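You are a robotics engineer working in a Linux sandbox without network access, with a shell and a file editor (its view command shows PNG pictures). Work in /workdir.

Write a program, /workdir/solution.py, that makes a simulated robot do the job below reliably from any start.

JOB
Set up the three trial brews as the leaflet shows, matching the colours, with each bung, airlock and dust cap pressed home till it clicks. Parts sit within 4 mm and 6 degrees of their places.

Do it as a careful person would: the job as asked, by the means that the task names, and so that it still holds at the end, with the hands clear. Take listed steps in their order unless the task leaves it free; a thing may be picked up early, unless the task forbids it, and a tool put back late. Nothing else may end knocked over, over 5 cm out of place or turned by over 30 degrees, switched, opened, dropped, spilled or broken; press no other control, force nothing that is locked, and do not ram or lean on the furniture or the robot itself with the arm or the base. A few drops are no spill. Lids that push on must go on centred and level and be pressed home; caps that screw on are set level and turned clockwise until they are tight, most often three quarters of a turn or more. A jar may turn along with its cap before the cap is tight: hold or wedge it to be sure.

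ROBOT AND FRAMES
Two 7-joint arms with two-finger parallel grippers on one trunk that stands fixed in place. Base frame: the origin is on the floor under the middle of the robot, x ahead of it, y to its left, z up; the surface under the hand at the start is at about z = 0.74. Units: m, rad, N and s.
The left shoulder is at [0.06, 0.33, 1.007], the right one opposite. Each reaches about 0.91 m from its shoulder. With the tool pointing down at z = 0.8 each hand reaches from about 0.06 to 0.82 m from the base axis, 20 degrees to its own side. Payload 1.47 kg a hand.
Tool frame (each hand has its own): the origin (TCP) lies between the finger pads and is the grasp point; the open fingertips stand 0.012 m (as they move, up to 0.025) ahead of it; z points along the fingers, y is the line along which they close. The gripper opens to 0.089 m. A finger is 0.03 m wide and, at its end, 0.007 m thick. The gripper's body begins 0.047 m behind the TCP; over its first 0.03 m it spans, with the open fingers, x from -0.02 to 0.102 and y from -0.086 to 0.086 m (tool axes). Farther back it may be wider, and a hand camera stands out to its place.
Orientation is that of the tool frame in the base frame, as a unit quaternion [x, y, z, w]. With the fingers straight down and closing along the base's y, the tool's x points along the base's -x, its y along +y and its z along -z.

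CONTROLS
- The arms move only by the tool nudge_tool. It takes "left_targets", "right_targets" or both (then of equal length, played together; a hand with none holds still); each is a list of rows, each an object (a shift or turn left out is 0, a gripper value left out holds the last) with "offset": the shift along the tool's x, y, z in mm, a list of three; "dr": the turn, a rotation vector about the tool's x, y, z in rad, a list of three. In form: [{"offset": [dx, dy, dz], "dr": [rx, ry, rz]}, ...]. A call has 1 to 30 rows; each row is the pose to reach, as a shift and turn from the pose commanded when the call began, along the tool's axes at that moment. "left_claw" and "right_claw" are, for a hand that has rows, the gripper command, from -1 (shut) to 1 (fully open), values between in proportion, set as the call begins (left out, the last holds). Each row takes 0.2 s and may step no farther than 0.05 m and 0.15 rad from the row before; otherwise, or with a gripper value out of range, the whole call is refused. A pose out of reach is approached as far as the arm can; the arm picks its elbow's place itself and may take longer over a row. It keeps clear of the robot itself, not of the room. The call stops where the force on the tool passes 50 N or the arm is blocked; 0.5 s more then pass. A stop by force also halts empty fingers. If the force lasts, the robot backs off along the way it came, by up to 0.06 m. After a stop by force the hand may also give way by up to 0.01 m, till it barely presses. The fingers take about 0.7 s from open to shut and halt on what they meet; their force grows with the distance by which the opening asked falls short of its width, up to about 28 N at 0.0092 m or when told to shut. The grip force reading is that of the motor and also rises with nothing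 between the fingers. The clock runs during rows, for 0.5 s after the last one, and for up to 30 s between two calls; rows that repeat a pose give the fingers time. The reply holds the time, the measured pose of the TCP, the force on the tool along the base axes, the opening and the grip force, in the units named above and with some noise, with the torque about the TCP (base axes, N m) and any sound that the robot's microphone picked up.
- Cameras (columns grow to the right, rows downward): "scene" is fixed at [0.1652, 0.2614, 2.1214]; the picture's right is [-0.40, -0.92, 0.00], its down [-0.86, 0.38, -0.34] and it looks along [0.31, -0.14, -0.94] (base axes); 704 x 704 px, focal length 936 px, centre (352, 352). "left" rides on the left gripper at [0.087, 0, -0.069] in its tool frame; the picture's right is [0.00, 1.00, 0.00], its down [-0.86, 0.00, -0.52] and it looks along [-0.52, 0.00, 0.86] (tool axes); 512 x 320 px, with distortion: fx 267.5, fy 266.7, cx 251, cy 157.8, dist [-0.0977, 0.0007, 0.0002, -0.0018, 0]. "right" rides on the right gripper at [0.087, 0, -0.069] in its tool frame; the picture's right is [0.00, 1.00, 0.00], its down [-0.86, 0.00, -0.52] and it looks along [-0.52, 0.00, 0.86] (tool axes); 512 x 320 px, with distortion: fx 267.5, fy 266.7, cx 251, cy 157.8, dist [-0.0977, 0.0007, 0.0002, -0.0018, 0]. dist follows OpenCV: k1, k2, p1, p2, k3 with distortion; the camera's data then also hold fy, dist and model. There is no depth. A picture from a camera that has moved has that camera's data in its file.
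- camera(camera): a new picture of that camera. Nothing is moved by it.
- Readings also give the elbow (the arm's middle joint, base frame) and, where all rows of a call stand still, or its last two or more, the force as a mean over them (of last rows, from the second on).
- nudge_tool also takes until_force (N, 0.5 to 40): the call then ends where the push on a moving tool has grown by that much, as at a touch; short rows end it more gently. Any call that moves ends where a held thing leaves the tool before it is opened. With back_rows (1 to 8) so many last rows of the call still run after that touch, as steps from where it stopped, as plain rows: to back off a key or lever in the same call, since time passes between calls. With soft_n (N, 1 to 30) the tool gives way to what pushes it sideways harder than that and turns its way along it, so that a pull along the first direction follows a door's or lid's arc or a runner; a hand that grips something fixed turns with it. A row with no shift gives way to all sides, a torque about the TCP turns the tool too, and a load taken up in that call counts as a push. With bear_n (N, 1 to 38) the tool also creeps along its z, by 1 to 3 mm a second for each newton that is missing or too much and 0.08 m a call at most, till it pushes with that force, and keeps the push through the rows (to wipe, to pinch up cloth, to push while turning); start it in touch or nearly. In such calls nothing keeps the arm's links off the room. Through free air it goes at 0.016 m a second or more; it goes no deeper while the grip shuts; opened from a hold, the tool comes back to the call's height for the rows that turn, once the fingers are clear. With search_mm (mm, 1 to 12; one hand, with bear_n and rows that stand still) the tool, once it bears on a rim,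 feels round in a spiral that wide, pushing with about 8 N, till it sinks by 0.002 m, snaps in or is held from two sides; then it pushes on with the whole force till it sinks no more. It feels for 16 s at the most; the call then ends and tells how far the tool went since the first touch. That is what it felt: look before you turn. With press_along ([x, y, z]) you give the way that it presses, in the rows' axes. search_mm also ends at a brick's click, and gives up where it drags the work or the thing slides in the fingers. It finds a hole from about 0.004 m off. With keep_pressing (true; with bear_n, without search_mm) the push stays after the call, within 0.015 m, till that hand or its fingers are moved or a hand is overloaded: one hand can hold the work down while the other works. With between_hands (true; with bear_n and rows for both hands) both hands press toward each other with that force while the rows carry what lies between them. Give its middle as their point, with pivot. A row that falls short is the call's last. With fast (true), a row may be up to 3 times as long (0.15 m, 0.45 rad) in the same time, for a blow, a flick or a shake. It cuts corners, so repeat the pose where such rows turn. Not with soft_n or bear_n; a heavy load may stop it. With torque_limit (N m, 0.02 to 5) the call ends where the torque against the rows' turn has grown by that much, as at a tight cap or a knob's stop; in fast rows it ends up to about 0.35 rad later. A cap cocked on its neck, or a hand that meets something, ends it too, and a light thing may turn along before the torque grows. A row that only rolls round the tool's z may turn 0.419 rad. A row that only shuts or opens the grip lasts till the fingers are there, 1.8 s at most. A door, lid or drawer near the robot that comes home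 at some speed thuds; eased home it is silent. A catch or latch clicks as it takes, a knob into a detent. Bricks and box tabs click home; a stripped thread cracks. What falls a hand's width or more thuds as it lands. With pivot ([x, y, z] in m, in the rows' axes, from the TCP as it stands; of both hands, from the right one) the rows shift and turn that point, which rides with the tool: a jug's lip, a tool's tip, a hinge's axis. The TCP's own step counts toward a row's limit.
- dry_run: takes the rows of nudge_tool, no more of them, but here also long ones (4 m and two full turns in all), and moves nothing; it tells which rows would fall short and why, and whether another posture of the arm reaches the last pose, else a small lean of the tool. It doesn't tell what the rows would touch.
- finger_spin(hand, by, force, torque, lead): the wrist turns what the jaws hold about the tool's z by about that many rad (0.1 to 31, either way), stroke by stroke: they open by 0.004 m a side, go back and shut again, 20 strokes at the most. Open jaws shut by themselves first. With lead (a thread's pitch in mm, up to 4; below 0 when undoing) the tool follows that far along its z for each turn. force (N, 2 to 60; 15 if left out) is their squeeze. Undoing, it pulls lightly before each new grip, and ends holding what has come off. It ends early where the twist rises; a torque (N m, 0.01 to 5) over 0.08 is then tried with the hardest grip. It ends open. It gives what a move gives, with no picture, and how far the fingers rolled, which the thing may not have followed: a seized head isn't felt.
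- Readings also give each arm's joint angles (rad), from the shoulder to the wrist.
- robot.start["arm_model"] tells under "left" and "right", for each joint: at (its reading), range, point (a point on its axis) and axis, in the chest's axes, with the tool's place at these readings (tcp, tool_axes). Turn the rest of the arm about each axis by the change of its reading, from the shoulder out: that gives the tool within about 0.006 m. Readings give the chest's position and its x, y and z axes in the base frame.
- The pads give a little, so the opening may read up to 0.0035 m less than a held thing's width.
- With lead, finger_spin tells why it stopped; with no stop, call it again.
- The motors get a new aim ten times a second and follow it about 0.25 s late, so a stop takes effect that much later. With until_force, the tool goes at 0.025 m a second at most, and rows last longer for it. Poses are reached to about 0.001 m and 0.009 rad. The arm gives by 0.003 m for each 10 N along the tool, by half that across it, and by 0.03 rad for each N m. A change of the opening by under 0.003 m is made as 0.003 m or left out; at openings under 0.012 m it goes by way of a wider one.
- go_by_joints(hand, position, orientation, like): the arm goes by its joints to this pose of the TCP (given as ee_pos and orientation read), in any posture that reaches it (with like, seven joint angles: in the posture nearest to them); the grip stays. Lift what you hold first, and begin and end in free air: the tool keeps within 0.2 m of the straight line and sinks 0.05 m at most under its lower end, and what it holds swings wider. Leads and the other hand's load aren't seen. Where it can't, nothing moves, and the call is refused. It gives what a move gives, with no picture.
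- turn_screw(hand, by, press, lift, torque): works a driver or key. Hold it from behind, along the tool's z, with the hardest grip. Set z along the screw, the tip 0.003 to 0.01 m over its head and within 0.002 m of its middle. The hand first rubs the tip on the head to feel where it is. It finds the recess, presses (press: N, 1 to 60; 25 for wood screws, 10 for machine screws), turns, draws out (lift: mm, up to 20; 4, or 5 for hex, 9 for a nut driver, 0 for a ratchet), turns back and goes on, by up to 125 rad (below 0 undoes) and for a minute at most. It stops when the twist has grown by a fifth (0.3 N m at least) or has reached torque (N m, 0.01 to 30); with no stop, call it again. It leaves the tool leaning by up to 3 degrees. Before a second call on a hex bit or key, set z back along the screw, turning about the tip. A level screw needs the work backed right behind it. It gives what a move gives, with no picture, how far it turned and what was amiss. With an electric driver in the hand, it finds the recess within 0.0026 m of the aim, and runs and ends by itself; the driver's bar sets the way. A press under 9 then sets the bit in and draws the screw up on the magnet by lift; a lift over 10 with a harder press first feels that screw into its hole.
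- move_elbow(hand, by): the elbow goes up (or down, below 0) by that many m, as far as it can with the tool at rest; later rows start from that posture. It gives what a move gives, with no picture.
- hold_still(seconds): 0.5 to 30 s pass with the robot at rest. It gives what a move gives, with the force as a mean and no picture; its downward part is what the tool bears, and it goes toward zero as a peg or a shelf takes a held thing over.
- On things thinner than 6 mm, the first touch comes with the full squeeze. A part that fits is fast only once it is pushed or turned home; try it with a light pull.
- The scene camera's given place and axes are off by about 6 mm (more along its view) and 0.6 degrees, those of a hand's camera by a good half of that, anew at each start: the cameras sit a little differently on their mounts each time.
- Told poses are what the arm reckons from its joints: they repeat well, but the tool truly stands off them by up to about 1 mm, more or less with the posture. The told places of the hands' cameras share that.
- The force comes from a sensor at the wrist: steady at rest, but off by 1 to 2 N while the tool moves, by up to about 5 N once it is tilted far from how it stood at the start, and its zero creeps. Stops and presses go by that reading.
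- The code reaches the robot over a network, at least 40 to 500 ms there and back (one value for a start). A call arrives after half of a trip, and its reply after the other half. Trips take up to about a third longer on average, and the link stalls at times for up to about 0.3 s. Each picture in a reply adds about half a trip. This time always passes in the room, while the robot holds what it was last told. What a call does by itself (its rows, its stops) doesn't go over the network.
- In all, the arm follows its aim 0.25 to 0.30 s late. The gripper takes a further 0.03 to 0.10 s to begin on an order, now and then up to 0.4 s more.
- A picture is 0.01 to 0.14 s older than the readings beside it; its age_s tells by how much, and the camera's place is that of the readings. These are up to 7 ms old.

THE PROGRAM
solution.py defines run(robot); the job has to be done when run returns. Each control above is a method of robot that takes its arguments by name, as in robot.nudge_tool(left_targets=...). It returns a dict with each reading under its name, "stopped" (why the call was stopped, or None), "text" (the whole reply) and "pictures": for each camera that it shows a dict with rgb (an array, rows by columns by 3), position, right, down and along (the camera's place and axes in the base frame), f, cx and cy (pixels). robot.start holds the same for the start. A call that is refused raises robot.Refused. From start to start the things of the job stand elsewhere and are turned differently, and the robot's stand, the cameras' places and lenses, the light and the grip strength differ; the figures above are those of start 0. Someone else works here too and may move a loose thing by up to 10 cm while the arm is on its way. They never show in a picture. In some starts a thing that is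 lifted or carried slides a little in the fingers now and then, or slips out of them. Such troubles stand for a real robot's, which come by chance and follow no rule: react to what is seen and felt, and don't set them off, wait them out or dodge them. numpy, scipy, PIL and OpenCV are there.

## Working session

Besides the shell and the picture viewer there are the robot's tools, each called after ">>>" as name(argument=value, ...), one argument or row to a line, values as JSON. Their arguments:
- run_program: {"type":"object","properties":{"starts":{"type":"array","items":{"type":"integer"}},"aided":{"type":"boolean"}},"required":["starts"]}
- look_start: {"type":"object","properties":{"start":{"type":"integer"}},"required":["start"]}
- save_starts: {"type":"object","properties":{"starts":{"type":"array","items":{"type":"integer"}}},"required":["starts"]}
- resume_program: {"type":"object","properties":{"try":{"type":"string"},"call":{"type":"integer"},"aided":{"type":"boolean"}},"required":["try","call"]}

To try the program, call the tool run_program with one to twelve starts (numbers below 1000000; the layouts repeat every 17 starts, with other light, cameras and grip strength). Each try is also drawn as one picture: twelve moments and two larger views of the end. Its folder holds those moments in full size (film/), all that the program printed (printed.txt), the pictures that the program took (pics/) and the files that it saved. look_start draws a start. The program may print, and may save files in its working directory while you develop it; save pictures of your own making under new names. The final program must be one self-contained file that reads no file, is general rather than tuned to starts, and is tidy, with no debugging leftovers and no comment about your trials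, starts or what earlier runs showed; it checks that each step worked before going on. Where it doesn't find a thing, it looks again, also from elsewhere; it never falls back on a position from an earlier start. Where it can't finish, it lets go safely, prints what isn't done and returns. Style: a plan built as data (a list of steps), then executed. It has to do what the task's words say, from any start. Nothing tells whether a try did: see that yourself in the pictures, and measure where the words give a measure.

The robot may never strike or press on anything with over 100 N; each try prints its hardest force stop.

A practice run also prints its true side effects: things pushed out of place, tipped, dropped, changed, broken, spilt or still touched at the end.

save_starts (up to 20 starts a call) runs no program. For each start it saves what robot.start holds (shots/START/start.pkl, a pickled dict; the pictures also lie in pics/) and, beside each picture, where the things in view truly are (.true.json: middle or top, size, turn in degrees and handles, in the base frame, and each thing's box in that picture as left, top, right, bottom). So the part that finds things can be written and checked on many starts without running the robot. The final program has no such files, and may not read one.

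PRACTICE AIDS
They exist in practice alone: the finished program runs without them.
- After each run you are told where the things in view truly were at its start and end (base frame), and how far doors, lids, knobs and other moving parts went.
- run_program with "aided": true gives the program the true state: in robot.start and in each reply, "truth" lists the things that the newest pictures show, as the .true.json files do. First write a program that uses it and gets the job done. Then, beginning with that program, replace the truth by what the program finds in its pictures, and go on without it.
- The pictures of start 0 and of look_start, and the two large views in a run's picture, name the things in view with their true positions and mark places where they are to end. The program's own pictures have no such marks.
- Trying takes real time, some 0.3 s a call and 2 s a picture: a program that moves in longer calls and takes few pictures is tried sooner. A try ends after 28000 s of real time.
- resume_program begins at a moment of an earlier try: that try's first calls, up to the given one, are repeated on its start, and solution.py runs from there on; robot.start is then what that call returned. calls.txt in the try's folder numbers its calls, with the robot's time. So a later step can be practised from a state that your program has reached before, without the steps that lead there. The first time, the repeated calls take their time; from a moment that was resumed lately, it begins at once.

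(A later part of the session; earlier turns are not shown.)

View /workdir/v/a.png

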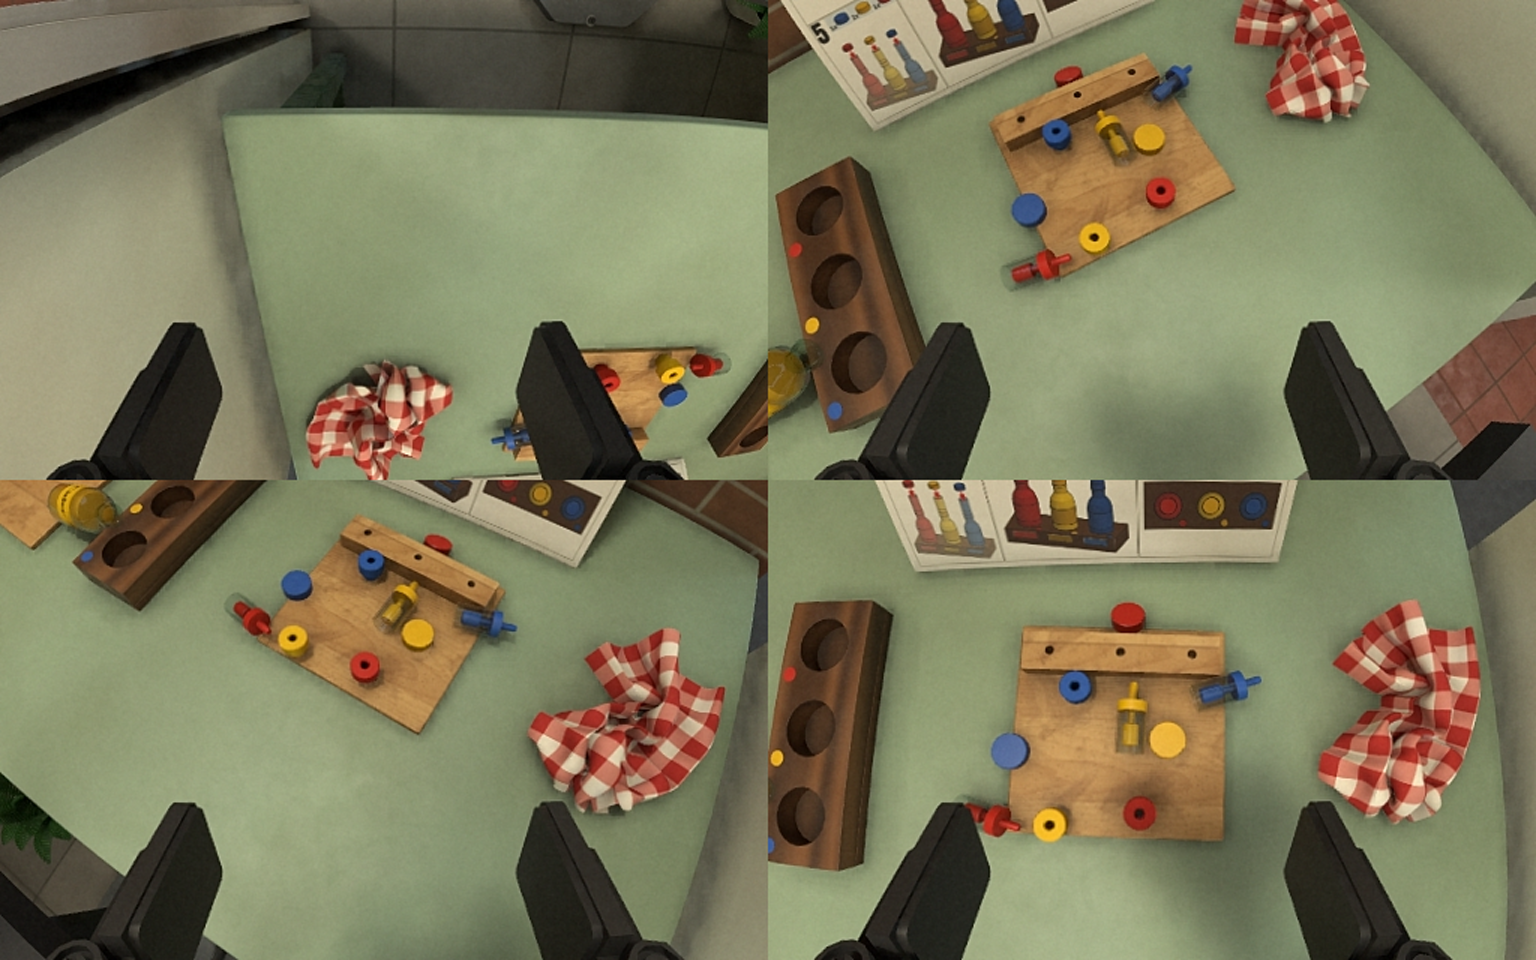

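```bash
cd /workdir && ls -la . src && wc -l src/*
```

```text
.:
total 2536
drwxr-xr-x  8 agent agent    4096 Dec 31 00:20 .
drwxr-xr-x 22 root  root     4096 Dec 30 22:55 ..
-rw-r--r--  1 agent agent    1565 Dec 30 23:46 cal.pkl
-rw-r--r--  1 agent agent    3718 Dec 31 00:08 data.py
-rw-r--r--  1 agent agent    1187 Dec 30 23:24 exp1.py
-rw-r--r--  1 agent agent    1208 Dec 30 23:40 exp2.py
-rw-r--r--  1 agent agent    2583 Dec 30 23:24 exp_lib.py
-rw-r--r--  1 agent agent    1361 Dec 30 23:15 fing.py
-rw-r--r--  1 agent agent   31132 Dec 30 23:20 fits.pkl
-rw-r--r--  1 agent agent    3721 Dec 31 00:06 gtb.pkl
-rw-r--r--  1 agent agent    1563 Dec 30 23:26 model10.py
-rw-r--r--  1 agent agent     636 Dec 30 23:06 mont.py
-rw-r--r--  1 agent agent    1978 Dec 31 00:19 o0.txt
-rw-r--r--  1 agent agent    3573 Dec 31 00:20 o1.txt
drwxr-xr-x  2 agent agent    4096 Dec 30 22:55 pics
-rw-r--r--  1 agent agent    1482 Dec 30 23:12 probe.py
-rw-r--r--  1 agent agent  290516 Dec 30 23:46 pts.pkl
-rw-r--r--  1 agent agent 2151027 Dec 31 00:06 px.pkl
drwxr-xr-x 23 agent agent    4096 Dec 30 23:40 runs
drwxr-xr-x 19 agent agent    4096 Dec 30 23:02 shots
-rw-r--r--  1 agent agent   13411 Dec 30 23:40 solution.py
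drwxr-xr-x  2 agent agent    4096 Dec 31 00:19 src
drwxr-xr-x  3 agent agent    4096 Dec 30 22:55 start0
-rw-r--r--  1 agent agent    1385 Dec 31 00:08 t.py
-rw-r--r--  1 agent agent     551 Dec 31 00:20 t2.py
-rw-r--r--  1 agent agent    1728 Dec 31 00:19 tplan.py
-rw-r--r--  1 agent agent     972 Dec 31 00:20 tscene.py
drwxr-xr-x  2 agent agent    4096 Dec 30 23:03 v

src:
total 120
drwxr-xr-x 2 agent agent  4096 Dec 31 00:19 .
drwxr-xr-x 8 agent agent  4096 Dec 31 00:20 ..
-rw-r--r-- 1 agent agent  3624 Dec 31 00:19 a_geom.py
-rw-r--r-- 1 agent agent  8875 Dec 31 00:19 b_kinds.py
-rw-r--r-- 1 agent agent  5240 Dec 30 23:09 c_kin.py
-rw-r--r-- 1 agent agent 10975 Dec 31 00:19 d_view.py
-rw-r--r-- 1 agent agent 10344 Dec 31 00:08 e_fit.py
-rw-r--r-- 1 agent agent  7549 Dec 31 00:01 f_find.py
-rw-r--r-- 1 agent agent  6667 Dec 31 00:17 g_parts.py
-rw-r--r-- 1 agent agent  9548 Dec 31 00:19 h_arm.py
-rw-r--r-- 1 agent agent  7033 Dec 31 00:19 i_scene.py
-rw-r--r-- 1 agent agent  8873 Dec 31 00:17 j_plan.py
-rw-r--r-- 1 agent agent 14485 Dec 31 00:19 k_job.py
  118 src/a_geom.py
  216 src/b_kinds.py
   86 src/c_kin.py
  199 src/d_view.py
  175 src/e_fit.py
  142 src/f_find.py
  124 src/g_parts.py
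  191 src/h_arm.py
  132 src/i_scene.py
  160 src/j_plan.py
  288 src/k_job.py
 1831 total
```

```bash
cd /workdir && cat src/a_geom.py src/b_kinds.py src/c_kin.py
```

```text
import contextlib
import copy
import itertools
from dataclasses import dataclass, replace
from functools import lru_cache

import cv2
import numpy as np
from scipy import ndimage
from scipy.sparse.csgraph import dijkstra
from scipy.spatial import cKDTree
from scipy.spatial.distance import cdist
from scipy.spatial.transform import Rotation


class Trouble(Exception):
    """Something didn't work out; the step is tried again."""


class NoWay(Trouble):
    """A move can't be made; nothing has happened."""


# ----------------------------------------------------------------------------------------------
# Geometry
# ----------------------------------------------------------------------------------------------
UP = np.array([0.0, 0.0, 1.0])


def norm(v):
    return np.sqrt(np.einsum("...i,...i", v, v))


def unit(v):
    v = np.asarray(v, float)
    return v / np.maximum(norm(v), 1e-12)[..., None]


def turn(vector):
    """The matrix of a rotation vector."""
    return Rotation.from_rotvec(vector).as_matrix()


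def turn_of(matrix):
    """The rotation vector of a matrix."""
    return Rotation.from_matrix(matrix).as_rotvec()


def angle_between(a, b):
    return np.arccos(np.clip(np.sum(unit(a) * unit(b), -1), -1, 1))


def heading(azimuth):
    azimuth = np.asarray(azimuth, float)
    return np.stack([np.cos(azimuth), np.sin(azimuth), np.zeros_like(azimuth)], -1)


def pose(rotation=np.eye(3), position=(0, 0, 0)):
    rotation, position = np.asarray(rotation, float), np.asarray(position, float)
    out = np.zeros(np.broadcast_shapes(rotation.shape[:-2], position.shape[:-1]) + (4, 4))
    out[..., :3, :3], out[..., :3, 3], out[..., 3, 3] = rotation, position, 1
    return out


def level(spots, height=0.0):
    """The poses of things at (x, y, yaw)."""
    spots = np.asarray(spots, float)
    return pose(turn(spots[..., 2:] * UP), spots * (1, 1, 0) + height * UP)


def shifted(frame, by):
    return pose(frame[..., :3, :3], frame[..., :3, 3] + by)


def apply(frame, points):
    """Points given in a frame (or in each of many frames), in the frame's parent."""
    if np.ndim(points) == 1:
        return frame[..., :3, :3] @ points + frame[..., :3, 3]
    return points @ np.swapaxes(frame[..., :3, :3], -1, -2) + frame[..., None, :3, 3]


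def blend(start, end, share):
    """The pose part of the way along the straight line from one pose to another."""
    swing = turn_of(start[:3, :3].T @ end[:3, :3])
    return pose(start[:3, :3] @ turn(swing * share), start[:3, 3] + share * (end[:3, 3] - start[:3, 3]))


def grid(*ranges):
    """All combinations of the values in some ranges, as rows."""
    return np.stack(np.meshgrid(*ranges, indexing="ij"), -1).reshape(-1, len(ranges))


def circle(count):
    return np.arange(count) * 2 * np.pi / count


def ramp(values, zero, one):
    return np.clip((values - zero) / (one - zero), 0, 1)


def frame_along(axis):
    """A rotation whose z is the axis; its x is level."""
    axis = unit(axis)
    side = np.cross(UP, axis) if abs(axis[2]) < 0.9999 else np.cross([0.0, 1.0, 0.0], axis)
    side = unit(side)
    return np.stack([side, np.cross(axis, side), axis], -1)


def leaning(azimuth, lean, side=1):
    """Tool axes that point down but lean towards an azimuth, with the jaws closing level.

    The camera is on the upper side for side 1 and on the lower side for side -1."""
    azimuth, lean, side = np.broadcast_arrays(azimuth, lean, side)
    z = heading(azimuth) * np.sin(lean)[..., None] - UP * np.cos(lean)[..., None]
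    y = -heading(azimuth + np.pi / 2) * side[..., None]
    return np.stack([np.cross(y, z), y, z], -1)


# ----------------------------------------------------------------------------------------------
# The things of the job. Round parts are stacks of cylinders (from, to, radius) above their foot.
# ----------------------------------------------------------------------------------------------
COLOURS = ("red", "yellow", "blue")
HANDS = ("left", "right")
TABLE, BOARD_TOP, WELL_FLOOR, HOLDER_TOP = 0.74, 0.75, 0.754, 0.78
WELLS = np.array([[-0.09, 0, 0], [0, 0, 0], [0.09, 0, 0]])          # on the holder's top
DOT_OFFSET = np.array([0.033, -0.0363, 0])                          # from a well to its coloured dot


@dataclass(frozen=True)
class Kind:
    name: str
    painted: tuple          # what shows in colour
    solid: tuple            # the outer shape
    rims: tuple = ()        # circles (height, radius) that show as edges
    walls: tuple = ()       # cylinders whose sides show as edges
    grips: tuple = ()       # cylinders that the jaws may close on, each with its use
    rests: tuple = ()       # the leans at which it can be put down, the best first
    sinks: float = 0.0      # how deep its foot goes into what is below
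    liquid: bool = False

    @property
    def height(self):
        return self.solid[-1][1]

    @property
    def radius(self):
        return max(radius for _, _, radius in self.solid)

    @property
    def size(self):
        """The radius of a ball round it."""
        return np.hypot(self.height / 2, self.radius)


FOR_ALL, FOR_UPRIGHT, FOR_SHIFTING = range(3)                       # the uses of a grip

BOTTLE = Kind("bottle",
              painted=((0.0045, 0.088, 0.0255), (0.04, 0.0795, 0.029), (0.088, 0.094, 0.024)),
              solid=((0.0, 0.094, 0.029), (0.094, 0.102, 0.025), (0.102, 0.109, 0.019), (0.109, 0.135, 0.0158)),
              rims=((0.0045, 0.0255), (0.04, 0.029), (0.0795, 0.029), (0.094, 0.024), (0.135, 0.0153)),
              walls=((0.0045, 0.04, 0.0255), (0.04, 0.0795, 0.029), (0.112, 0.128, 0.0135)),
              grips=((0.04, 0.08, 0.029, FOR_ALL), (0.116, 0.135, 0.0158, FOR_UPRIGHT)),
              rests=(0, np.pi / 2), sinks=HOLDER_TOP - WELL_FLOOR, liquid=True)
BUNG = Kind("bung",
            painted=((0.0, 0.003, 0.0092), (0.003, 0.014, 0.0105), (0.014, 0.028, 0.015)),
            solid=((0.0, 0.014, 0.0105), (0.014, 0.028, 0.015)),
            rims=((0.0, 0.009), (0.014, 0.015), (0.028, 0.015), (0.028, 0.0045)),
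            walls=((0.003, 0.014, 0.0105), (0.014, 0.028, 0.015)),
            grips=((0.014, 0.028, 0.015, FOR_ALL),),
            rests=(np.pi / 2,), sinks=0.014)
AIRLOCK = Kind("airlock",
               painted=((0.0, 0.046, 0.0038), (0.020, 0.032, 0.0148), (0.045, 0.064, 0.0073)),
               solid=((0.0, 0.020, 0.004), (0.020, 0.072, 0.015)),
               rims=((0.020, 0.0148), (0.032, 0.0148), (0.064, 0.0073), (0.072, 0.0148)),
               walls=((0.0, 0.02, 0.0038), (0.020, 0.072, 0.0148), (0.045, 0.064, 0.0073)),
               grips=((0.024, 0.072, 0.015, FOR_ALL), (0.0, 0.018, 0.004, FOR_SHIFTING)),
               rests=(np.pi / 2,), sinks=0.02)
CAP = Kind("dust cap",
           painted=((0.0, 0.013, 0.018),),
           solid=((0.0, 0.013, 0.018),),
           rims=((0.0, 0.0178), (0.0125, 0.0178)),
           walls=((0.0, 0.013, 0.018),),
           grips=((0.0, 0.013, 0.018, FOR_ALL),),
           rests=(0, np.pi / 2), sinks=0.007)
DOT = Kind("dot", painted=((0.0, 0.0004, 0.0083),), solid=((0.0, 0.0004, 0.0083),))
KINDS = (BOTTLE, BUNG, AIRLOCK, CAP)


def stacked(lower, upper):
    """The shape of one part seated on another."""
    rise = lower.height - upper.sinks

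    def joined(name):
        return getattr(lower, name) + tuple((*(end + rise for end in ends), radius)
                                            for *ends, radius in getattr(upper, name))
    return Kind("brew", joined("painted"), joined("solid"), joined("rims"), joined("walls"), liquid=True)


IN_WELL = replace(BOTTLE, name="brew", painted=((BOTTLE.sinks, *BOTTLE.painted[0][1:]),) + BOTTLE.painted[1:],
                  rims=BOTTLE.rims[1:], walls=BOTTLE.walls[1:])
BREW_WITH = dict(zip(KINDS, itertools.accumulate((IN_WELL,) + KINDS[1:], stacked)))
BELOW = dict(zip(KINDS, (Kind("holder", (), ((0.0, 0.04, 0.06),)), *BREW_WITH.values())))


def distance_to(cylinders, along, across):
    """How far points lie outside a stack of cylinders (below 0: inside)."""
    nearest = np.inf
    for low, high, radius in cylinders:
        beyond, beside = np.abs(along - (low + high) / 2) - (high - low) / 2, across - radius
        outside = np.hypot(np.maximum(beyond, 0), np.maximum(beside, 0))
        nearest = np.minimum(nearest, outside + np.minimum(np.maximum(beyond, beside), 0))
    return nearest


@dataclass(eq=False)
class Part:
    kind: Kind
    colour: str
    middle: np.ndarray
    axis: np.ndarray        # from the foot to the top

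    @classmethod
    def standing(cls, kind, colour, foot, axis=UP):
        return cls(kind, colour, foot + axis * kind.height / 2, axis)

    @property
    def foot(self):
        return self.middle - self.axis * self.kind.height / 2

    @property
    def top(self):
        return self.middle + self.axis * self.kind.height / 2

    @property
    def frame(self):
        return pose(frame_along(self.axis), self.foot)

    @property
    def lean(self):
        return angle_between(self.axis, UP)

    @property
    def lowest(self):
        return min(self.foot[2] + end * self.axis[2] - radius * np.sin(self.lean)
                   for *ends, radius in self.kind.solid for end in ends)

    @property
    def shade(self):
        """The name of the colour map in which it shows."""
        return self.colour + " liquid" * self.kind.liquid

    def moved(self, frame):
        return Part(self.kind, self.colour, apply(frame, self.middle), frame[:3, :3] @ self.axis)

    def balls(self):
        """Balls along its axis that roughly fill it."""
        steps = [(height, radius) for low, high, radius in self.kind.solid
                 for height in np.linspace(low, high, 2 + int((high - low) / radius))]
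        heights, radii = np.array(steps).T
        return self.foot + heights[:, None] * self.axis, radii

    def bounds(self):
        ends = np.array([self.foot, self.top])
        return ends.min(0) - self.kind.radius, ends.max(0) + self.kind.radius

    def distance(self, points):
        along = (points - self.foot) @ self.axis
        return distance_to(self.kind.solid, along, norm(points - self.foot - along[..., None] * self.axis))

    def __str__(self):
        return f"{self.colour} {self.kind.name}"


@dataclass(eq=False)
class Box:
    frame: np.ndarray       # at its middle
    half: np.ndarray

    @classmethod
    def between(cls, low, high, frame=np.eye(4)):
        low, high = np.array(low, float), np.array(high, float)
        return cls(frame @ pose(position=(low + high) / 2), (high - low) / 2)

    def bounds(self):
        reach = np.abs(self.frame[:3, :3]) @ self.half
        return self.frame[:3, 3] - reach, self.frame[:3, 3] + reach

    def distance(self, points):
        beyond = np.abs((points - self.frame[:3, 3]) @ self.frame[:3, :3]) - self.half
        return norm(np.maximum(beyond, 0)) + np.minimum(beyond.max(-1), 0)


@dataclass(eq=False)
class Balls:
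    middles: np.ndarray
    radii: np.ndarray

    def bounds(self):
        return (self.middles - self.radii[:, None]).min(0), (self.middles + self.radii[:, None]).max(0)

    def distance(self, points):
        return (cdist(points, self.middles) - self.radii).min(1)


@dataclass(eq=False)
class Holder:
    frame: np.ndarray       # at the middle of its top
    colours: tuple          # of its wells

    def well(self, colour):
        """The middle of a well's mouth."""
        return apply(self.frame, WELLS[self.colours.index(colour)])

    def dot(self, colour):
        return Part(DOT, colour, self.well(colour) + self.frame[:3, :3] @ DOT_OFFSET, UP)

    def box(self):
        return Box.between((-0.14, -0.05, TABLE - HOLDER_TOP), (0.14, 0.05, 0), self.frame)


def clearance(things, points, radii=0.0, enough=0.06):
    """For each row of balls: how far they all stay from the things, up to a distance that is enough."""
    flat, radii = points.reshape(-1, 3), np.broadcast_to(radii, points.shape[:-1]).ravel()
    least, reach = np.full(len(flat), enough), radii + enough
    below, above = (flat - reach[:, None]).T.copy(), (flat + reach[:, None]).T.copy()
    for thing in things:
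        low, high = thing.bounds()
        near = np.flatnonzero((below[2] < high[2]) & (below[1] < high[1]) & (above[1] > low[1])
                              & (below[0] < high[0]) & (above[0] > low[0]))
        if len(near):
            least[near] = np.minimum(least[near], thing.distance(flat[near]) - radii[near])
    return least.reshape(points.shape[:-1]).min(-1)


# ----------------------------------------------------------------------------------------------
# Arm kinematics
# ----------------------------------------------------------------------------------------------
class Kinematics:
    """Forward and inverse kinematics of one arm, for many postures at once."""

    MARGIN = 0.2                                                    # kept from the joint limits
    PULL = np.array([0.0, 0.0, 1.0, 0.0, 0.12, 0.0, 0.03])          # how much each joint prefers 0

    def __init__(self, model, chest):
        self.at = np.array(model["at"])
        self.low, self.high = np.array(model["range"]).T + [[self.MARGIN], [-self.MARGIN]]
        self.points = apply(chest, np.array(model["point"]))
        self.axes = unit(np.array(model["axis"]) @ chest[:3, :3].T)
        axes = Rotation.from_matrix(np.array(model["tool_axes"]).T).as_matrix()
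        self.tool = chest @ pose(axes, model["tcp"])
        self.shoulder = self.points[0]
        self.cross = np.array([np.cross(np.eye(3), axis) for axis in self.axes])
        low, high = self.low.copy(), self.high.copy()
        low[[0, 2, 6]], high[[0, 2, 6]] = (-2.0, -0.7, 0), (2.0, 0.7, 0)
        postures = np.random.default_rng(0).uniform(low, high, (40000, 7))
        tools, points, _ = self.forward(postures)
        useful = (points[:, 3, 2] > self.shoulder[2]) & (tools[:, 0, 3] > 0.1) & (tools[:, 2, 2] < 0.4)
        self.seeds, self.seed_tools = postures[useful], tools[useful]
        self.seed_tree = cKDTree(self._key(self.seed_tools))

    @staticmethod
    def _key(tools):
        return np.hstack([tools[:, :3, 3] - 0.2 * tools[:, :3, 2], 0.2 * tools[:, :3, 2]])

    def forward(self, postures):
        """Tool poses, and a point on each joint's axis with that axis."""
        change = np.atleast_2d(postures) - self.at
        count = len(change)
        rotation, shift = np.tile(np.eye(3), (count, 1, 1)), np.zeros((count, 3))
        points, axes = np.empty((count, 7, 3)), np.empty((count, 7, 3))
        sines, versines = np.sin(change)[..., None, None], 1 - np.cos(change)[..., None, None]
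        for j, cross in enumerate(self.cross):
            points[:, j], axes[:, j] = rotation @ self.points[j] + shift, rotation @ self.axes[j]
            rotation = rotation @ (np.eye(3) + sines[:, j] * cross + versines[:, j] * (cross @ cross))
            shift = points[:, j] - rotation @ self.points[j]
        return pose(rotation, shift) @ self.tool, points, axes

    def follow(self, goals, postures, rounds=14, pull=0.0):
        """Postures near the given ones that reach the goals, and whether they do."""
        postures = np.array(postures, float)
        for left in range(rounds, -1, -1):
            tools, points, axes = self.forward(postures)
            swing = Rotation.from_matrix(goals[:, :3, :3] @ np.swapaxes(tools[:, :3, :3], 1, 2)).as_rotvec()
            miss = np.hstack([goals[:, :3, 3] - tools[:, :3, 3], 0.25 * swing])
            if not left:
                return postures, norm(miss) < 0.001
            levers = np.cross(axes, tools[:, None, :3, 3] - points)
            jacobian = np.concatenate([levers, 0.25 * axes], 2)
            pressed = np.maximum(postures - self.high + 0.2, 0) + np.minimum(postures - self.low - 0.2, 0)
            wish = -(pull * self.PULL * postures + pressed) * (left > 4)
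            miss = miss - np.einsum("nji,nj->ni", jacobian, wish)
            gram = np.swapaxes(jacobian, 1, 2) @ jacobian + 2e-4 * np.eye(6)
            step = wish + (jacobian @ np.linalg.solve(gram, miss[..., None]))[..., 0]
            step *= np.minimum(1, 0.6 / np.maximum(np.abs(step).max(1, keepdims=True), 1e-9))
            postures = np.clip(postures + step, self.low, self.high)

    def strain(self, postures):
        """How awkward postures are: twisted, near a limit, stretched or with a straight wrist."""
        _, points, axes = self.forward(postures)
        room = np.minimum(postures - self.low, self.high - postures)
        stretch = norm(points[:, 4] - self.shoulder)
        straight = np.abs(np.sum(axes[:, 4] * axes[:, 6], 1))
        return (0.5 * (self.PULL * postures ** 2).sum(1) + 2 * np.maximum(0.4 - room, 0).sum(1)
                + 30 * np.maximum(stretch - 0.605, 0) + 15 * np.maximum(straight - 0.95, 0)
                + 10 * np.maximum(self.shoulder[2] + 0.03 - points[:, 3, 2], 0))

    def solve(self, goals, tries=3):
        """For each goal: the least awkward posture and its strain, infinite if there is none."""
        _, nearest = self.seed_tree.query(self._key(goals), tries)
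        nearest, many = nearest.ravel(), np.repeat(goals, tries, 0)
        seeds, tools = self.seeds[nearest], self.seed_tools[nearest]
        sense = np.sign(self.axes[6] @ self.tool[:3, 2])
        seeds[:, 6] = sense * np.arctan2(np.sum(many[:, :3, 0] * tools[:, :3, 1], 1),
                                         np.sum(many[:, :3, 0] * tools[:, :3, 0], 1))
        postures, reached = self.follow(many, seeds, pull=0.7)
        strain = np.where(reached, self.strain(postures), np.inf).reshape(-1, tries)
        rows, best = np.arange(len(goals)), strain.argmin(1)
        return postures.reshape(-1, tries, 7)[rows, best], strain[rows, best]
```

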